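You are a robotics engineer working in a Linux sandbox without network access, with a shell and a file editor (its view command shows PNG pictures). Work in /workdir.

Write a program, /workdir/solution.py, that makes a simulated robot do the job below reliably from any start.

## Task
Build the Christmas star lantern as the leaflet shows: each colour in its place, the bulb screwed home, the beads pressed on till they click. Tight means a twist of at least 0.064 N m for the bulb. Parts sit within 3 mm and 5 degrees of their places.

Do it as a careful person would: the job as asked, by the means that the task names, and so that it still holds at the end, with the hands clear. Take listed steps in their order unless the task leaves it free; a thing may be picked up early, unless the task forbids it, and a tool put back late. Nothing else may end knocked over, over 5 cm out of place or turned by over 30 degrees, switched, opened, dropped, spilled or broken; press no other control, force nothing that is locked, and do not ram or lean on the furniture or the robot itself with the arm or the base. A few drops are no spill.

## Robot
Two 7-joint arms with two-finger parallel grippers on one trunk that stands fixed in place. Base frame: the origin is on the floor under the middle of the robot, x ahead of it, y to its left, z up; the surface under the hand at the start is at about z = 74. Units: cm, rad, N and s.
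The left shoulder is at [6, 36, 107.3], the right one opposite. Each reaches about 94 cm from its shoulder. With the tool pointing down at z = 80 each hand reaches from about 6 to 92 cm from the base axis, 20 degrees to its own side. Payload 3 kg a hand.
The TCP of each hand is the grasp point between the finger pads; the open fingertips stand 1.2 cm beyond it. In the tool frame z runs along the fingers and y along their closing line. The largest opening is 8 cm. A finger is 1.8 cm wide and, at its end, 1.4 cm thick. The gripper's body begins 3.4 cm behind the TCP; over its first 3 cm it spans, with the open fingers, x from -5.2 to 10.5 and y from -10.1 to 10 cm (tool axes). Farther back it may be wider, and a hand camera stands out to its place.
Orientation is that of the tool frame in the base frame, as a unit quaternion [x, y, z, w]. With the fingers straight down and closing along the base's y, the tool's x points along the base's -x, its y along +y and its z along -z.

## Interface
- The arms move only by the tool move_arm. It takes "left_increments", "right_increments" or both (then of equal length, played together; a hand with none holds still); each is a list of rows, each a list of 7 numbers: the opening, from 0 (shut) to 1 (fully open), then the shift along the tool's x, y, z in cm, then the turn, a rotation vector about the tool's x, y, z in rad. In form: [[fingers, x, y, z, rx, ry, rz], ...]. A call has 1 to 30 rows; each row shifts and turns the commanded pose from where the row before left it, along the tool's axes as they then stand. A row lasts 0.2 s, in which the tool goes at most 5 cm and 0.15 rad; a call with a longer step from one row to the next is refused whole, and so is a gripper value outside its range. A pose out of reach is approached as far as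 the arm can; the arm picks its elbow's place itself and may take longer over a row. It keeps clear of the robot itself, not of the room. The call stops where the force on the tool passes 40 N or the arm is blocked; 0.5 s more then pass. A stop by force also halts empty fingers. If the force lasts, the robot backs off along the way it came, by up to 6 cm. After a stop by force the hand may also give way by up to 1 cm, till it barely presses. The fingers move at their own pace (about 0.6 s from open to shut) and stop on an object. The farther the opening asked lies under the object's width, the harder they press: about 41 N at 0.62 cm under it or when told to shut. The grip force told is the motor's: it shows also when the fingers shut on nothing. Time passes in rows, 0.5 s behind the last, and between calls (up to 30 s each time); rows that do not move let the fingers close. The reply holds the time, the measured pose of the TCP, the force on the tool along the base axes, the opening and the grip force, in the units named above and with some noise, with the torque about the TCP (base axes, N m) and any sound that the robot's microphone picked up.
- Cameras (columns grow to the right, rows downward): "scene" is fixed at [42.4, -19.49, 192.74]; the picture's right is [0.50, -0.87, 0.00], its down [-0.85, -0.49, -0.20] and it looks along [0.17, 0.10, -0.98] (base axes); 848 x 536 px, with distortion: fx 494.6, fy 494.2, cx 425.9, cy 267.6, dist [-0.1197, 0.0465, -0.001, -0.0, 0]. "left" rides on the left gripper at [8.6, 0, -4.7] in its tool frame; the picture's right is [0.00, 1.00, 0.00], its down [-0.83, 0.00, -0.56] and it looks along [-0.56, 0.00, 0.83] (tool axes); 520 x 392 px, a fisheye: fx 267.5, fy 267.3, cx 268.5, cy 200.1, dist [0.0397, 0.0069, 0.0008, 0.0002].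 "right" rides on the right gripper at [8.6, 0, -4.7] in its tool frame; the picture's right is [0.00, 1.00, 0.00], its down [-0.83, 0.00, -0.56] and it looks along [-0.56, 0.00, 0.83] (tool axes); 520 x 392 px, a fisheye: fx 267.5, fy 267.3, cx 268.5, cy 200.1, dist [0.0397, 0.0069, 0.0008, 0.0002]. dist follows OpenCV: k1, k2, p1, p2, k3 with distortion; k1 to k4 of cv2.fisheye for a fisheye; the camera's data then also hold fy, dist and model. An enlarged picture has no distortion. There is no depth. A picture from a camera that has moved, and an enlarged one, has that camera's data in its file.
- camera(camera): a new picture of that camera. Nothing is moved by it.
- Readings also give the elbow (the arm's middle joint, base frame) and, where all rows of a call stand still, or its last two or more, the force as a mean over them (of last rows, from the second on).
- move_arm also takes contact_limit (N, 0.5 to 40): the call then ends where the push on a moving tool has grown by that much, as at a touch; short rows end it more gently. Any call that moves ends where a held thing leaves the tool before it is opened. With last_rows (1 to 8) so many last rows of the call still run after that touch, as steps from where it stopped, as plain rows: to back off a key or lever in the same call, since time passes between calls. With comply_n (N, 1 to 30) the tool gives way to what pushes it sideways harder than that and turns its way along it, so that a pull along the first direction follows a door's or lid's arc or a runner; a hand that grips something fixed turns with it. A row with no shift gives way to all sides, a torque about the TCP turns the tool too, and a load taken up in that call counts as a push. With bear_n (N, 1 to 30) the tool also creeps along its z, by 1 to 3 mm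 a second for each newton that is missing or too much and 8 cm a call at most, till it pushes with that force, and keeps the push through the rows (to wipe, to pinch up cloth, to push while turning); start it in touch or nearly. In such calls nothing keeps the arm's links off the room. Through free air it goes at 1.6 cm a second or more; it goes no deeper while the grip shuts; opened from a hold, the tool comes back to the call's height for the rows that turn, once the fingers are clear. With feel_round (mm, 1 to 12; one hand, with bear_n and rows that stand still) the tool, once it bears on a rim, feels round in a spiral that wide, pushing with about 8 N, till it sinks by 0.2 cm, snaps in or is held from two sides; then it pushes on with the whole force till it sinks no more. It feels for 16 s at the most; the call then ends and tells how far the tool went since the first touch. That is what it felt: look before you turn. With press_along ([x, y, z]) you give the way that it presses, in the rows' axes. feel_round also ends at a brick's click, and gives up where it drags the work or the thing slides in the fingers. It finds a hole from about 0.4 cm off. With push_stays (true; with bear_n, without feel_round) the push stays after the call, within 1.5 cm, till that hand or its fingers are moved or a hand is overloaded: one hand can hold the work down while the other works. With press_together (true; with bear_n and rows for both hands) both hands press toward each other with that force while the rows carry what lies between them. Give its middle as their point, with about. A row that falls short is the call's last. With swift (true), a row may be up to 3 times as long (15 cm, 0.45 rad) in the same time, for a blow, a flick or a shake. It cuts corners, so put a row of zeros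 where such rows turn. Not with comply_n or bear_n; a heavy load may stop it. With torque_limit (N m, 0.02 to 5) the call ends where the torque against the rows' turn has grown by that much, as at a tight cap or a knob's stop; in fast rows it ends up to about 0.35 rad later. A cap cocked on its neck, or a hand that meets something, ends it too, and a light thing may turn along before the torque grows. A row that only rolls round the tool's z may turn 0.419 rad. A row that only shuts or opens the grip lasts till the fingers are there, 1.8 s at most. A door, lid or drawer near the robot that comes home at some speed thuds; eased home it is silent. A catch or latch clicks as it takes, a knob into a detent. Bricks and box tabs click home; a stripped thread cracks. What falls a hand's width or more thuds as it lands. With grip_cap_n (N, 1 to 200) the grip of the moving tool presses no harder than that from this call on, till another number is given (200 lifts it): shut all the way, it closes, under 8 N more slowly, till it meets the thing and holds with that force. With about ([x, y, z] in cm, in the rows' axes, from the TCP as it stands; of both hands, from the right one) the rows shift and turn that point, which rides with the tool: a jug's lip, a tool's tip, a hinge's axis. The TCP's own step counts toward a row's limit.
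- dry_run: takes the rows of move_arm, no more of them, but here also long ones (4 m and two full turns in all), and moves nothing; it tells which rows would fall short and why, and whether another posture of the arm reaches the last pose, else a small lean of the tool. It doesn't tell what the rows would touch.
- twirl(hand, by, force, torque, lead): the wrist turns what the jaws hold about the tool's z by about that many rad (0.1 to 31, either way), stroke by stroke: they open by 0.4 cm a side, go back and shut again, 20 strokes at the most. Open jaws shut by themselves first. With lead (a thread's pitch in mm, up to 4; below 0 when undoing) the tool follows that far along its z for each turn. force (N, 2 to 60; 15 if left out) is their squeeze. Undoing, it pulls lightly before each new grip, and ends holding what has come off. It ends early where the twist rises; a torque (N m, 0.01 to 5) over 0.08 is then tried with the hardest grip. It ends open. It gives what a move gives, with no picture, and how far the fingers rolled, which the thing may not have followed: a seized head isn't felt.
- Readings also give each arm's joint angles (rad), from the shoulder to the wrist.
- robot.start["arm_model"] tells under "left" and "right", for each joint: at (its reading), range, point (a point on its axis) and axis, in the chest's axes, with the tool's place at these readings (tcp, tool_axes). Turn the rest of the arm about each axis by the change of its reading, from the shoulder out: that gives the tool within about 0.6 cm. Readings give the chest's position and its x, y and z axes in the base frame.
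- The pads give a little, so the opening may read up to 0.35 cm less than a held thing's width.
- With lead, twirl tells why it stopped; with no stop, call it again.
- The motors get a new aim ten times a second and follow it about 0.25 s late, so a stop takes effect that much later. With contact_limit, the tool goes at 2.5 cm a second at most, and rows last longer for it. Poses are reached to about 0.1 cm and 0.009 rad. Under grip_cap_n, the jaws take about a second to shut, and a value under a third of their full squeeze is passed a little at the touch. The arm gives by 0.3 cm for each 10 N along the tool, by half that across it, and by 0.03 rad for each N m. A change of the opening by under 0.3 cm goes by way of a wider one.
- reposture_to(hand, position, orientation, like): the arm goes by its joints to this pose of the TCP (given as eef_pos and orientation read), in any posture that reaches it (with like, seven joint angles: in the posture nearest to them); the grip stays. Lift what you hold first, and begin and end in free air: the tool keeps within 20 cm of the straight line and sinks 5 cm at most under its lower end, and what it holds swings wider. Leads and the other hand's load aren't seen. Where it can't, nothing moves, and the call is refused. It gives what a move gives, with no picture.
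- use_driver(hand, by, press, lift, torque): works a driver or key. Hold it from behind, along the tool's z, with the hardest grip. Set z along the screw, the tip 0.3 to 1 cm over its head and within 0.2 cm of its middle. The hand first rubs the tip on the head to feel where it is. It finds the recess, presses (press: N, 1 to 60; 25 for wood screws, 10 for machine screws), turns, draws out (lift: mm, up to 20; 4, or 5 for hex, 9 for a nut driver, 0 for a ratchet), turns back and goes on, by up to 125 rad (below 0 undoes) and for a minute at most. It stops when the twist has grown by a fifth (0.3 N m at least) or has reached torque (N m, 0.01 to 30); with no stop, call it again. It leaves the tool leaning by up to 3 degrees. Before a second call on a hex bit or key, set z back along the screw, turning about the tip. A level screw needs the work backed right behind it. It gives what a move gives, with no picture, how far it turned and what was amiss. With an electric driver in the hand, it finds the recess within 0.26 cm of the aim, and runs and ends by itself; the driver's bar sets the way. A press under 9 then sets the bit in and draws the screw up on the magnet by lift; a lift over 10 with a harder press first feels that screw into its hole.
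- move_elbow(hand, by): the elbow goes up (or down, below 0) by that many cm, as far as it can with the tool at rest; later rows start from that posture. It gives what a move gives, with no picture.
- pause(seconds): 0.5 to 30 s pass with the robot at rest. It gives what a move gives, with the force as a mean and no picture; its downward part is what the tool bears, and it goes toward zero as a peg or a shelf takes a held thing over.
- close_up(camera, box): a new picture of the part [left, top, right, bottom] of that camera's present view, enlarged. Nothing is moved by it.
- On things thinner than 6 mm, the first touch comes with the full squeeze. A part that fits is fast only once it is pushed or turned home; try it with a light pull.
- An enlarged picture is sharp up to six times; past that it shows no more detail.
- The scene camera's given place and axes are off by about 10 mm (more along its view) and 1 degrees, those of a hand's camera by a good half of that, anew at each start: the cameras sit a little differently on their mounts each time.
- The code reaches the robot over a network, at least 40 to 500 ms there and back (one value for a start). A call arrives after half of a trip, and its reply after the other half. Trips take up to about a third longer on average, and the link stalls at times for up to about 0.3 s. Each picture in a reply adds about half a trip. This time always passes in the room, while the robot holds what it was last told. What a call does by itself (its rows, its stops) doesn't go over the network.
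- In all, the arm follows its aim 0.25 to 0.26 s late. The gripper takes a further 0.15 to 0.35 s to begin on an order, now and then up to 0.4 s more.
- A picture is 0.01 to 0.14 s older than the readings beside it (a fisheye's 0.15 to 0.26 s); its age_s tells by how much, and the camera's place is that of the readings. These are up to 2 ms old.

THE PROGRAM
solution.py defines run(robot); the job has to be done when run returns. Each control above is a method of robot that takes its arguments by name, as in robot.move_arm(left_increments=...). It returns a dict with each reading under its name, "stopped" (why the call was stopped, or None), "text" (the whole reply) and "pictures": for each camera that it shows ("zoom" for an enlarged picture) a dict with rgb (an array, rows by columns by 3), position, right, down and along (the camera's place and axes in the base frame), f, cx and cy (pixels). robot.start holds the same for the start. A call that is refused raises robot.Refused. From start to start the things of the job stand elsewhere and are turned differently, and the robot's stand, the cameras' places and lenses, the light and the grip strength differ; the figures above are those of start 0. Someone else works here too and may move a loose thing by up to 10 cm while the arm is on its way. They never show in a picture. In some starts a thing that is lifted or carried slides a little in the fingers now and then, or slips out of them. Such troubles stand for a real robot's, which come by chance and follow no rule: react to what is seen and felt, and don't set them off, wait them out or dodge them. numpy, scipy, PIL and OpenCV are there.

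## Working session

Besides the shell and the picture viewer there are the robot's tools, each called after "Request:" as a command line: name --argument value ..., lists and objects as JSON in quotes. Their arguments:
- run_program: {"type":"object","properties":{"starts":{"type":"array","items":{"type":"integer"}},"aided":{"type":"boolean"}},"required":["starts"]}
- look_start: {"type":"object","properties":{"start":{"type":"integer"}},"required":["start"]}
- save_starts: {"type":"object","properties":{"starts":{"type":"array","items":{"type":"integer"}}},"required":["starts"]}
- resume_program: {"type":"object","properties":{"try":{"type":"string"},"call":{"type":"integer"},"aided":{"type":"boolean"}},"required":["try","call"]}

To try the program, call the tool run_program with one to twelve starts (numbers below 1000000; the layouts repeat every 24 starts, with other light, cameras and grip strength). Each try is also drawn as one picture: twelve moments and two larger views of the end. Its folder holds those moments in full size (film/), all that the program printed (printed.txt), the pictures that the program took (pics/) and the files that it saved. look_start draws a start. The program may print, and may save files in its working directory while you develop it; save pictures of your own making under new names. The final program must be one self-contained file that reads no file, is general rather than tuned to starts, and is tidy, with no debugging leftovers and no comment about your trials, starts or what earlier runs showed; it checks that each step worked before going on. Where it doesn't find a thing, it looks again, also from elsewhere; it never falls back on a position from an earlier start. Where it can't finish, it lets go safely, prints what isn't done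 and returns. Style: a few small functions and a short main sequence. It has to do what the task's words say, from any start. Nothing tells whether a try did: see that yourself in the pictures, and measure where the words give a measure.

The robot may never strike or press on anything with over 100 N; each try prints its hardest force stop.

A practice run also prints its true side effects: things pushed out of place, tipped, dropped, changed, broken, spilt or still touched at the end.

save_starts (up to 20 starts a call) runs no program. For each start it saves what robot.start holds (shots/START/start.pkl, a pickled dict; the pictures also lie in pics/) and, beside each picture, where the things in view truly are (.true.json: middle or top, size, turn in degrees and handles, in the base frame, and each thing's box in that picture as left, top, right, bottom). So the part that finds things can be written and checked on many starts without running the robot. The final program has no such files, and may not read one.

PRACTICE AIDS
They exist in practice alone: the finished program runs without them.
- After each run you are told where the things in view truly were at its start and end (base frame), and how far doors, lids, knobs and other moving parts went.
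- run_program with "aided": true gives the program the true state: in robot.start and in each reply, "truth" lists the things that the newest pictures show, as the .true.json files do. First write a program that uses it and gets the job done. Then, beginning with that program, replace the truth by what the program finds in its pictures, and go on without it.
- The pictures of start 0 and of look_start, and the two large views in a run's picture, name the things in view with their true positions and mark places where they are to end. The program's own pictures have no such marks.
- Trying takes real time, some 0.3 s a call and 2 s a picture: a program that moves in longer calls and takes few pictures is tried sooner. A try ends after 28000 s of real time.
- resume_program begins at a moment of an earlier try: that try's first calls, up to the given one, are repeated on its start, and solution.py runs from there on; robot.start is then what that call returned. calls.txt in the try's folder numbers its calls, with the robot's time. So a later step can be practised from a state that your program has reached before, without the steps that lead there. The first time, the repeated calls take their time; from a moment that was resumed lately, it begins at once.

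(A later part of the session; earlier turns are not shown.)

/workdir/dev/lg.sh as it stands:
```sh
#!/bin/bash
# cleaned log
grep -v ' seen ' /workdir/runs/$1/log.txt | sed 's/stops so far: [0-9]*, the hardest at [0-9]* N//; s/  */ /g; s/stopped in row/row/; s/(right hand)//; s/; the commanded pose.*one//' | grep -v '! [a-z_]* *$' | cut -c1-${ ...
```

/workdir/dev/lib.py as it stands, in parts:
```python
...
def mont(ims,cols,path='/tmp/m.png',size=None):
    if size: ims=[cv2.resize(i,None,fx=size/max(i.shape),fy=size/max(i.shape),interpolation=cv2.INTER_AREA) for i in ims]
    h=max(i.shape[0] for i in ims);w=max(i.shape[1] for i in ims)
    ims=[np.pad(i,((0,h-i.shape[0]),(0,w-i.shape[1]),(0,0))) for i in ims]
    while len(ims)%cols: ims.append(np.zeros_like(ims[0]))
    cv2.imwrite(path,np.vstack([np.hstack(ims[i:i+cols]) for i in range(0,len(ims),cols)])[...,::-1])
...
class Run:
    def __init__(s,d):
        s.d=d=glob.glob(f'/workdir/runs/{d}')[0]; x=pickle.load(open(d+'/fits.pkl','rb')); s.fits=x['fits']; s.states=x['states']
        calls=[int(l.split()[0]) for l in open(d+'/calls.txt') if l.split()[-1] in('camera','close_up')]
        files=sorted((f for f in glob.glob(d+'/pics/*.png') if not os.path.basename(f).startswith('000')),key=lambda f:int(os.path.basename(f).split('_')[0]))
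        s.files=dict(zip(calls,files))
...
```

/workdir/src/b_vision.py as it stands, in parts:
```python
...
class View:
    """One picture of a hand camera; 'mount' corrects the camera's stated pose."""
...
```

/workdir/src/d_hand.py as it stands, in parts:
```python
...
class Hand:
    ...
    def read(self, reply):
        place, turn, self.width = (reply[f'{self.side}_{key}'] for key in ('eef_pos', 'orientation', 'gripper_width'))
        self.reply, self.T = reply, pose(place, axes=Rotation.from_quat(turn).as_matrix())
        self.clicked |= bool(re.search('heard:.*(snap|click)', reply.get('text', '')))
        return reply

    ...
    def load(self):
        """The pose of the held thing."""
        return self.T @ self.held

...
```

```bash
cd /workdir && for d in runs/01[1-5]_*; do n=$(basename $d); c=$(W=220 dev/lg.sh $n | grep -c 'left the tool'); t=$(grep -c TROUBLE $d/log.txt); echo $n slips $c troubles $t; done; for n in 012_start103 012_start105 013_start103 013_start105; do echo == $n; W=200 dev/lg.sh $n | grep -B3 -A2 'left the tool' | cut -c1-200; done; grep -h TROUBLE runs/012*/log.txt | cut -c1-150
```

```text
011_start0 slips 0 troubles 2
011_start1 slips 0 troubles 0
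011_start10 slips 0 troubles 1
011_start12 slips 0 troubles 0
011_start2 slips 0 troubles 1
011_start22 slips 0 troubles 1
011_start23 slips 0 troubles 1
011_start4 slips 0 troubles 0
012_start100 slips 0 troubles 1
012_start101 slips 0 troubles 1
012_start102 slips 0 troubles 6
012_start103 slips 2 troubles 3
012_start104 slips 0 troubles 0
012_start105 slips 2 troubles 2
013_start100 slips 0 troubles 0
013_start101 slips 0 troubles 0
013_start102 slips 0 troubles 0
013_start103 slips 2 troubles 6
013_start104 slips 0 troubles 0
013_start105 slips 0 troubles 0
014_start100 slips 0 troubles 0
014_start101 slips 0 troubles 0
015_start100 slips 0 troubles 0
015_start101 slips 0 troubles 0
== 012_start103
[484 1180s] fit#164 carry bead 0.53 at [55.82 -9.73 79.2 ] moved [-0.023 0.084 0.045 0.003 -0.013 -0. ]
[484 1180s] fit#165 check_frame frame 0.38 at [ 65.07 -16.16 74.05] moved [ 0.101 -0.025 0.003 0. -0. -0.004]
[484 1180s] TROUBLE the frame is no longer where it was
[485 1184s] ! move_arm row 12 : the held thing left the tool 
[485 1184s] move r [45.25 -0. 77.61 -0. 0. 1.04] err [ 0.015 -0.151 0.136 0.005 -0. 0.007] w 0.01
[485 1184s] TROUBLE the right arm did not get there: row 12 : the held thing left the tool
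[486 1186s] grip r (1.01,) w 0.96 0.0 F [-0.1, 0.5, 0.6]
[487 1187s] move r [45.37 -0.09 81.97 -0.01 -0. 1.04] err [ 0.042 0.091 0.03 -0. 0. -0. ] w 0.96
== 012_start105
[385 816s] move r [65.33 7.89 78.82 -0. 0. 0.97] err [-0.028 0.001 -0.084 -0.005 0.004 -0.001] w 3.03
[386 818s] feel r {'step': 0.3} False err [-0.044 0.085 0.036 -0.005 0.004 -0.001] F [-0.6, -0.1, -0.2] w 3.03
[387 819s] grip r (0, 200) w 1.22 29.4 F [0.1, -0.2, -0.4]
[388 821s] ! move_arm row 7 : the held thing left the tool 
[388 821s] move r [ 62.2 -17.66 81.47 0. 0.01 0.52] err [-10.019 13.313 -0.731 0.002 0.002 -0.296] w 0.0
[388 821s] TROUBLE the right arm did not get there: row 7 : the held thing left the tool
[389 822s] grip r (1.0,) w 1.03 0.2 F [-1.4, -0.1, -0.8]
[392 826s] move r [64.3 -1.13 86.72 -0. 0.01 0.81] err [-0.025 -0.099 -0.091 -0.001 0.002 0.004] w 1.03
== 013_start103
[45 126s] move r [ 46.46 -32.36 78.8 0. -0. -0.73] err [-0.008 0.123 -0.039 -0.001 0.003 -0.001] w 2.98
[46 129s] feel r {'step': 0.3} False err [-0.105 0.089 -0.009 -0.001 0.003 -0.001] F [0.2, -0.8, 0.6] w 2.98
[47 130s] grip r (0, 200) w 1.17 35.3 F [0.2, 0.6, -1.0]
[48 136s] ! move_arm row 22 : the held thing left the tool 
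[48 136s] move r [66.59 -9.95 81.13 -0. 0. 1.98] err [ 1.069 2.346 -1.043 -0.002 -0.001 0.221] w 0.0
[48 136s] TROUBLE the right arm did not get there: row 22 : the held thing left the tool
[49 137s] grip r (1.0,) w 1.0 0.1 F [0.3, 0.1, 0.7]
[50 139s] move r [ 64.87 -11.86 86.68 -0. 0. 1.76] err [ 0.002 0.041 0.07 -0. 0. 0. ] w 1.0
== 013_start105
[29 80s] TROUBLE the reflector is no longer there
[134 334s] TROUBLE the star point is no longer there
[190 433s] TROUBLE the star point is no longer there
[392 863s] TROUBLE the hoop slipped out
[477 1078s] TROUBLE no frame in sight
[525 1211s] TROUBLE no frame in sight
[576 1350s] TROUBLE no frame in sight
[627 1487s] TROUBLE no frame in sight
[351 896s] TROUBLE the green fan pane is no longer there
[484 1180s] TROUBLE the frame is no longer where it was
[485 1184s] TROUBLE the right arm did not get there: stopped in row 12 (right hand): the held thing left the tool; the commanded pose is now the measu
[230 489s] TROUBLE the star point is no longer there
[388 821s] TROUBLE the right arm did not get there: stopped in row 7 (right hand): the held thing left the tool; the commanded pose is now the measure
```

```bash
cd /workdir && W=210 dev/lg.sh 012_start102 | grep -A48 '===== hoop' | cut -c1-210
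```

```text
[383 843s] ===== hoop
[384 847s] move r [ 61.62 -49.25 104.27 0. 0. -0.23] err [ 0.065 0.164 0.101 -0.004 0.004 0.001] w 2.19
[386 847s] any#133 find hoop 0.99 at [ 67.5 -50.68 73.97] moved [ 0.145 -0.034 -0.004 -0. 0. 0.22 ]
[387 854s] move r [ 63.22 -60.6 79.79 -0. 0. -0.41] err [0.22 0.01 0.237 0.001 0.004 0.001] w 4.61
[388 854s] fit#134 pick hoop 0.93 at [ 67.47 -50.63 73.99] moved [-0.016 0.061 0.018 -0. 0. 0. ]
[389 856s] move r [ 63.19 -60.54 76.66 -0. 0. -0.41] err [ 0.195 -0.051 0.195 0.001 0.004 0.001] w 4.61
[390 858s] feel r {'step': 0.3} False err [ 0.203 -0.033 0.055 0. 0.002 0.001] F [0.2, -0.3, 2.0] w 4.61
[391 859s] ! move_arm row 1 : the force on the tool passed its limit at 40 N (the readings are from after the stop) 
[391 859s] grip r (0, 200) w 2.85 38.6 F [0.0, 0.0, -0.2]
[392 863s] move r [ 71.95 -29.15 80.41 0. 0. 0.52] err [-0.073 -0.136 0.056 0.001 0.002 0.001] w 0.0
[392 863s] TROUBLE the hoop slipped out
[393 865s] grip r (1.0,) w 1.0 0.0 F [-0.1, 1.0, 0.5]
[394 866s] move r [ 71.95 -29.15 84.91 0. 0. 0.52] err [ 0.021 -0.14 0.086 0.001 0.002 0.001] w 1.0
[395 869s] move r [ 66.41 -19.72 93.64 -0.09 0.34 0.26] err [ 0.035 -0.088 -0.004 0.003 0.001 -0.002] w 1.0
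[396 869s] fit#135 check_frame frame 0.60 at [ 66.71 -19.65 73.94] moved [-0.095 -0.012 0.004 0. 0. -0.005]
[397 872s] move r [ 40. -12. 107.97 0. 0. 0. ] err [-0.05 -0.06 -0.139 -0.004 0.002 -0.002] w 1.0
[399 875s] move r [ 62. -14. 107.97 0. 0. 0. ] err [-0.04 0.02 -0.009 -0.004 0.002 -0.002] w 1.0
[401 879s] move r [ 62. -60. 107.97 0. 0. -0. ] err [-0.12 -0.07 -0.039 -0.002 0.002 -0.002] w 1.0
[403 882s] move r [ 42. -75. 107.97 0. 0. 0. ] err [-0.01 -0.07 0.071 -0.004 0.002 -0.002] w 1.0
[405 885s] move r [ 44. -56. 107.97 0. 0. -0.48] err [-0.063 -0.012 0.041 0.002 -0. 0. ] w 1.0
[406 889s] move l [ 62. 0. 107.97 0. 0. 0. ] err [-0.04 0.04 -0.019 -0.002 -0.006 0. ] w 2.16
[408 892s] move l [ 64. 34. 107.97 0. 0. -0. ] err [ 0.06 0.03 -0.039 -0.002 -0.006 0. ] w 2.16
[410 896s] move l [ 40. 18. 107.97 0. 0. 0. ] err [ 0.08 0. -0.049 0.004 0. -0.002] w 2.16
[412 916s] move l [ 36. 50. 107.97 0. 0. 0.44] err [ 0.146 -0.053 -0.079 0. -0.002 -0.003] w 2.16
[413 919s] move r [ 60.87 -48.01 104.27 0. 0. -0.22] err [-0.024 0.075 -0.019 0.004 -0. -0.001] w 1.0
[415 919s] any#136 find hoop 0.99 at [ 66.85 -49.09 73.98] moved [ 0.091 -0.047 0.008 -0. -0. 0.538]
[416 926s] move r [ 61.31 -39.81 79.8 -0. -0. 0.54] err [ 0.012 -0.07 0.069 -0.002 0.001 -0.002] w 4.47
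[417 926s] fit#137 pick hoop 0.92 at [ 66.85 -49.09 73.99] moved [ 0.002 0.001 0.015 -0. 0. -0. ]
[418 928s] move r [ 61.32 -39.81 76.66 -0. -0. 0.54] err [-0.003 -0.094 -0.057 -0.002 0.001 -0.003] w 4.47
[419 930s] feel r {'step': 0.3} False err [-0.034 -0.043 -0.037 -0.002 0.001 -0.003] F [-0.2, 0.1, -1.1] w 4.47
[420 931s] grip r (0, 200) w 2.88 38.1 F [-0.1, -0.1, 0.3]
[421 935s] move r [ 56.93 -15.13 80.49 -0. 0. 1.14] err [-0.102 -0.008 0.052 -0.003 -0. -0.001] w 2.87
[422 935s] fit#138 carry hoop 0.79 at [ 66.76 -19.42 79.09] moved [ 0.066 0.01 0.021 -0.001 -0.004 0.003]
[422 935s] fit#139 carry hoop 0.79 at [ 66.76 -19.42 79.09] moved [ 0.071 0.018 0.028 -0.002 -0.004 0.004]
[422 935s] fit#140 check_frame frame 0.60 at [ 66.79 -19.53 73.95] moved [ 0.062 0.125 0.018 0. -0. -0.003]
[423 937s] move r [ 57.02 -15.01 80.3 -0. 0.01 1.14] err [-0.069 -0.077 -0.019 -0.004 -0.005 0.001] w 2.87
[424 939s] feel r {} False err [ 0.002 -0.066 -0.029 -0. -0.003 0.001] F [-0.2, 0.3, -1.4] w 2.87
[425 940s] move r [ 56.98 -14.98 79.78 -0. 0.01 1.14] err [ 0.002 -0.01 -0.006 -0. -0.003 0.001] w 2.87
[425 940s] off [-0.003 0.037 2.275 0. -0.003 -0.001]
[426 942s] ! move_arm row 7 : TOUCH 
[426 942s] feel r {'step': 0.1} True err [ 0.053 -0.055 -1.996 -0. -0.003 0.001] F [0.0, -1.4, -1.1] w 2.87
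[426 942s] off [-0.045 -0.016 1.875 0. -0.003 -0.001]
[427 961s] ! move_arm the right tool went since the first touch: [0.15, 0.13, -0.17] 
[427 961s] off [ 0.457 -0.108 -0.087 -0.001 -0.002 0.022]
[428 963s] grip r (3.87,) w 3.88 0.1 F [0.0, 0.0, 0.8]
[429 965s] move r [ 57.21 -14.86 81.91 -0. 0. 1.16] err [ 0.125 -0.164 0.13 -0.002 -0.001 0.021] w 3.88
[430 965s] fit#141 check_frame frame 0.34 at [ 66.92 -19.31 73.97] moved [0.112 0.234 0.017 0. 0. 0.002]
[433 971s] move r [ 66.39 -19.6 93.67 -0.09 0.34 0.26] err [-0.071 -0.064 -0.062 0.005 -0.001 -0.003] w 3.88
[434 971s] fit#142 check_frame frame 0.41 at [ 66.9 -19.22 73.97] moved [ 0.075 0.322 0.012 -0. -0. 0.025]
```

```bash
cd /workdir && cat > /tmp/a.py <<'EOF'
exec(open('/workdir/dev/lib.py').read())
import collections
d=collections.defaultdict(list)
for r in sorted(glob.glob('/workdir/runs/01[1-5]_*')):
    try: x=pickle.load(open(r+'/fits.pkl','rb'))
    except Exception as e: continue
    for f in x['fits']:
        if 'score' in f: d[f['who'],f['name'].replace('green ','').replace('blue ','').replace('yellow ','')].append(f['score'])
for k in sorted(d):
    v=np.sort(d[k]); print(k,len(v),v[:6].round(2),'med %.2f'%np.median(v))
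EOF
python3 /tmp/a.py; W=150 dev/lg.sh 012_start100 | grep -A32 '===== bead' | head -34;  grep -h DROPPED runs/013*/log.txt | cut -c1-330
```

```text
('calibrate', 'frame') 64 [0.38 0.38 0.39 0.4  0.42 0.43] med 0.79
('carry', 'bead') 60 [0.45 0.46 0.47 0.49 0.5  0.5 ] med 0.57
('carry', 'bulb') 30 [0.53 0.55 0.56 0.56 0.59 0.6 ] med 0.64
('carry', 'dome') 52 [0.27 0.32 0.39 0.39 0.44 0.78] med 0.86
('carry', 'fan pane') 114 [0.18 0.29 0.68 0.69 0.69 0.7 ] med 0.79
('carry', 'hoop') 14 [0.45 0.76 0.79 0.79 0.8  0.82] med 0.83
('carry', 'reflector') 24 [0.66 0.7  0.7  0.71 0.71 0.71] med 0.73
('carry', 'star point') 70 [0.66 0.74 0.74 0.75 0.75 0.75] med 0.82
('check_frame', 'frame') 397 [0.34 0.38 0.4  0.41 0.41 0.41] med 0.71
('find', 'bead') 52 [0.66 0.66 0.66 0.66 0.66 0.67] med 0.75
('find', 'bulb') 17 [0.77 0.77 0.77 0.77 0.78 0.78] med 0.80
('find', 'dome') 21 [0.86 0.87 0.87 0.87 0.87 0.88] med 0.89
('find', 'fan pane') 83 [0.72 0.75 0.76 0.77 0.77 0.78] med 0.83
('find', 'hoop') 12 [0.97 0.98 0.98 0.98 0.99 0.99] med 0.99
('find', 'reflector') 13 [0.8  0.8  0.8  0.84 0.84 0.85] med 0.86
('find', 'star point') 51 [0.79 0.81 0.81 0.81 0.81 0.83] med 0.88
('inspect', 'bead') 18 [0.52 0.6  0.63 0.64 0.64 0.66] med 0.67
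('inspect', 'dome') 8 [0.84 0.86 0.87 0.87 0.89 0.89] med 0.88
('inspect', 'fan pane') 22 [0.74 0.77 0.77 0.78 0.8  0.8 ] med 0.81
('inspect', 'hoop') 4 [0.85 0.85 0.87 0.87] med 0.86
('inspect', 'star point') 11 [0.75 0.78 0.79 0.8  0.82 0.83] med 0.83
('pick', 'bead') 52 [0.02 0.02 0.58 0.58 0.59 0.59] med 0.75
('pick', 'bulb') 17 [0.64 0.64 0.65 0.65 0.66 0.66] med 0.66
('pick', 'dome') 21 [0.81 0.82 0.84 0.84 0.84 0.84] med 0.87
('pick', 'fan pane') 83 [0.06 0.71 0.72 0.74 0.74 0.75] med 0.81
('pick', 'hoop') 12 [0.92 0.92 0.93 0.93 0.93 0.94] med 0.94
('pick', 'reflector') 13 [0.02 0.77 0.79 0.83 0.84 0.84] med 0.84
('pick', 'star point') 51 [0.02 0.02 0.02 0.77 0.77 0.77] med 0.85
('sight_frame', 'frame') 128 [0.34 0.35 0.35 0.36 0.4  0.41] med 0.78
('sits', 'bead') 52 [0.16 0.75 0.75 0.75 0.76 0.76] med 0.84
('sits', 'bulb') 12 [0.86 0.86 0.87 0.87 0.87 0.87] med 0.87
('sits', 'dome') 14 [0.8  0.81 0.81 0.81 0.81 0.81] med 0.82
('sits', 'fan pane') 68 [0.65 0.66 0.69 0.69 0.71 0.71] med 0.80
('sits', 'hoop') 12 [0.89 0.89 0.9  0.9  0.9  0.9 ] med 0.90
('sits', 'reflector') 12 [0.7  0.71 0.73 0.73 0.74 0.74] med 0.74
('sits', 'star point') 68 [0.73 0.76 0.76 0.76 0.77 0.77] med 0.81
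('verify', 'bead') 17 [0.73 0.74 0.74 0.74 0.74 0.76] med 0.79
('verify', 'dome') 8 [0.81 0.82 0.83 0.83 0.84 0.85] med 0.84
('verify', 'fan pane') 14 [0.34 0.72 0.73 0.74 0.74 0.75] med 0.79
('verify', 'hoop') 4 [0.9  0.9  0.92 0.92] med 0.91
('verify', 'star point') 11 [0.79 0.8  0.82 0.82 0.82 0.82] med 0.82
[445 918s] ===== bead
[446 922s] move r [ 40.39 -22.93 92.84 0. 0. 0.36] err [ 0.023 0.085 -0.036 0.002 -0.002 -0.001] w 3.88
[448 922s] any#145 find bead 0.79 at [ 46.19 -20.83 74.04] moved [ 0.193 0.166 -0.008 -0. 0. 0. ]
[449 928s] move r [ 46.19 -20.83 80.14 -0. 0. 0. ] err [-0.007 -0.166 -0.073 -0. -0. -0.002] w 3.3
[450 928s] fit#146 pick bead 0.74 at [ 46.21 -20.84 74.05] moved [ 0.015 -0.011 0.011 -0. -0. -0. ]
[451 930s] move r [ 46.21 -20.84 77.55 -0. -0. -0. ] err [ 0.008 -0.026 -0.072 -0. 0. -0.002] w 3.3
[452 932s] feel r {'step': 0.3} False err [-0.022 -0.006 -0.022 -0. 0. -0.002] F [-0.2, 1.1, 0.8] w 3.3
[453 933s] grip r (0, 200) w 1.43 38.2 F [-0.2, -0.3, -0.6]
[454 937s] move r [ 73.42 -17.07 80.85 0. 0. 0.67] err [-0.015 -0.012 -0.072 0. -0. 0.003] w 1.43
[455 937s] fit#147 carry bead 0.56 at [ 73.4 -17.03 79.35] moved [0.012 0.027 0.031 0.001 0.016 0. ]
[455 937s] fit#148 carry bead 0.62 at [ 73.38 -17.01 79.33] moved [ 0.011 0.06 0.013 -0.014 0.037 0. ]
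[455 937s] fit#149 check_frame frame 0.61 at [ 62.09 -16.59 74.03] moved [-0.014 0.165 0.002 0. 0. -0.007]
[456 939s] move r [ 73.39 -17.03 80.62 0.01 -0.01 0.66] err [ 0.049 -0.024 -0.072 0.002 -0.002 -0.005] w 1.43
[457 940s] feel r {} False err [ 0.035 -0.036 0.008 0.002 -0.002 -0.005] F [0.3, -0.5, 0.1] w 1.43
[457 940s] off [-0.032 -0.04 1.411 -0.003 -0.002 0.005]
[458 944s] ! move_arm heard: snap 
[458 944s] feel r {'step': 0.1} False err [-0.041 -0.042 -0.221 0.002 -0.002 -0.003] F [0.9, -0.7, 3.4] w 1.43
[458 944s] off [ 0.04 -0.045 0.121 -0.002 -0.002 0.003]
[458 944s] off [ 0.04 -0.045 0.121 -0.002 -0.002 0.003]
[458 944s] off [ 0.04 -0.045 0.121 -0.002 -0.002 0.003]
[459 947s] feel r {'force': 20.0, 'step': 0.1} False err [-0.098 -0.038 -1.121 0.006 -0.005 -0.003] F [-6.1, -2.8, 18.8] w 1.41
[459 947s] clicked True
[460 950s] grip r (2.41,) w 2.41 0.0 F [0.2, 0.0, -0.5]
[461 951s] move r [ 73.39 -17.03 82.18 0.01 -0.01 0.66] err [-0.009 -0.017 -0.203 -0.001 -0.005 -0.003] w 2.41
[462 951s] fit#150 check_frame frame 0.73 at [ 62.05 -16.59 74.02] moved [-0.038 -0.001 -0.004 -0. 0. 0.001]
[462 951s] fit#151 sits bead 0.83 at [ 73.41 -16.99 77.26] moved [ 0.047 -0.037 0.151 0.009 0.008 -0. ]
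[462 951s] fit#152 sits bead 0.83 at [ 73.39 -17.01 77.29] moved [ 0.016 -0.035 0.186 0.012 0.008 -0. ]
[462 951s] sits bead 0.83 [ 0.047 -0.037 0.151 0.009 0.008 -0. ]
[462 951s] ===== bead
[463 955s] move r [ 39.43 -16.25 92.84 0. 0. 0.53] err [-0.025 0.01 -0.056 0.003 -0.003 -0.005] w 2.41
[465 955s] any#153 find bead 0.78 at [ 44.54 -13.16 74.04] moved [ 0.142 0.236 -0.007 0. 0. 0. ]
[466 961s] move r [ 44.54 -13.16 80.14 0. 0. 0.52] err [-0.032 0.02 -0.122 0.002 0.001 -0.002] w 3.34
[467 961s] fit#154 pick bead 0.78 at [ 44.56 -13.14 74.03] moved [ 0.013 0.028 -0.006 0. -0. -0. ]
[468 962s] move r [ 44.56 -13.14 77.53 0. 0. 0.52] err [-0.029 0.001 -0.169 0.002 0.001 -0.002] w 3.34
[48 109s] DROPPED bulb [52.  -3.2 74. ] [([51.8, -3.4, 76.0], 0)]
[70 141s] DROPPED bead [45.2 -1.  74. ] [([56.6, 17.1, 74.8], 0)]
[37 96s] DROPPED bulb [ 61.2 -18.   74. ] [([59.8, -19.7, 76.0], 92)]
[137 302s] DROPPED yellow fan pane [ 64.9 -29.3  74. ] [([73.8, 21.6, 75.4], 0), ([65.4, -11.7, 76.0], 0), ([65.1, -28.8, 77.6], 13), ([73.3, 4.2, 75.4], 0), ([73.9, -15.5, 76.0], 0)]
[153 330s] DROPPED dome [ 70.2 -15.6  74. ] [([68.9, -16.7, 79.8], 27)]
```

```bash
cd /workdir && ls shots | tr '\n' ' '; cat > /tmp/a.py <<'EOF'
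exec(open('/workdir/dev/lib.py').read())
ims=[]
for s in sorted(map(int,os.listdir('/workdir/shots')))[:24]:
    st=pickle.load(open(f'/workdir/shots/{s}/start.pkl','rb'))
    best=None
    for cam in ('left','right'):
        v=View(st['pictures'][cam],np.eye(4))
        # leaflet region: plane-ish view
        ys=np.linspace(15,-50,330); zs=np.linspace(100,72,140)
        P=np.stack([np.broadcast_to(88+ (zs[:,None]-74)*.35,(140,330)),np.broadcast_to(ys[None],(140,330)),np.broadcast_to(zs[:,None],(140,330))],-1)
    im=st['pictures']['scene']['rgb']
    ims.append(cv2.resize(im[20:240,400:640],None,fx=1.3,fy=1.3,interpolation=cv2.INTER_CUBIC))
mont(ims,6)
EOF
python3 /tmp/a.py
```

```text
0 1 10 11 12 13 14 15 16 17 18 19 2 20 21 22 23 3 4 5 6 7 8 9 
```

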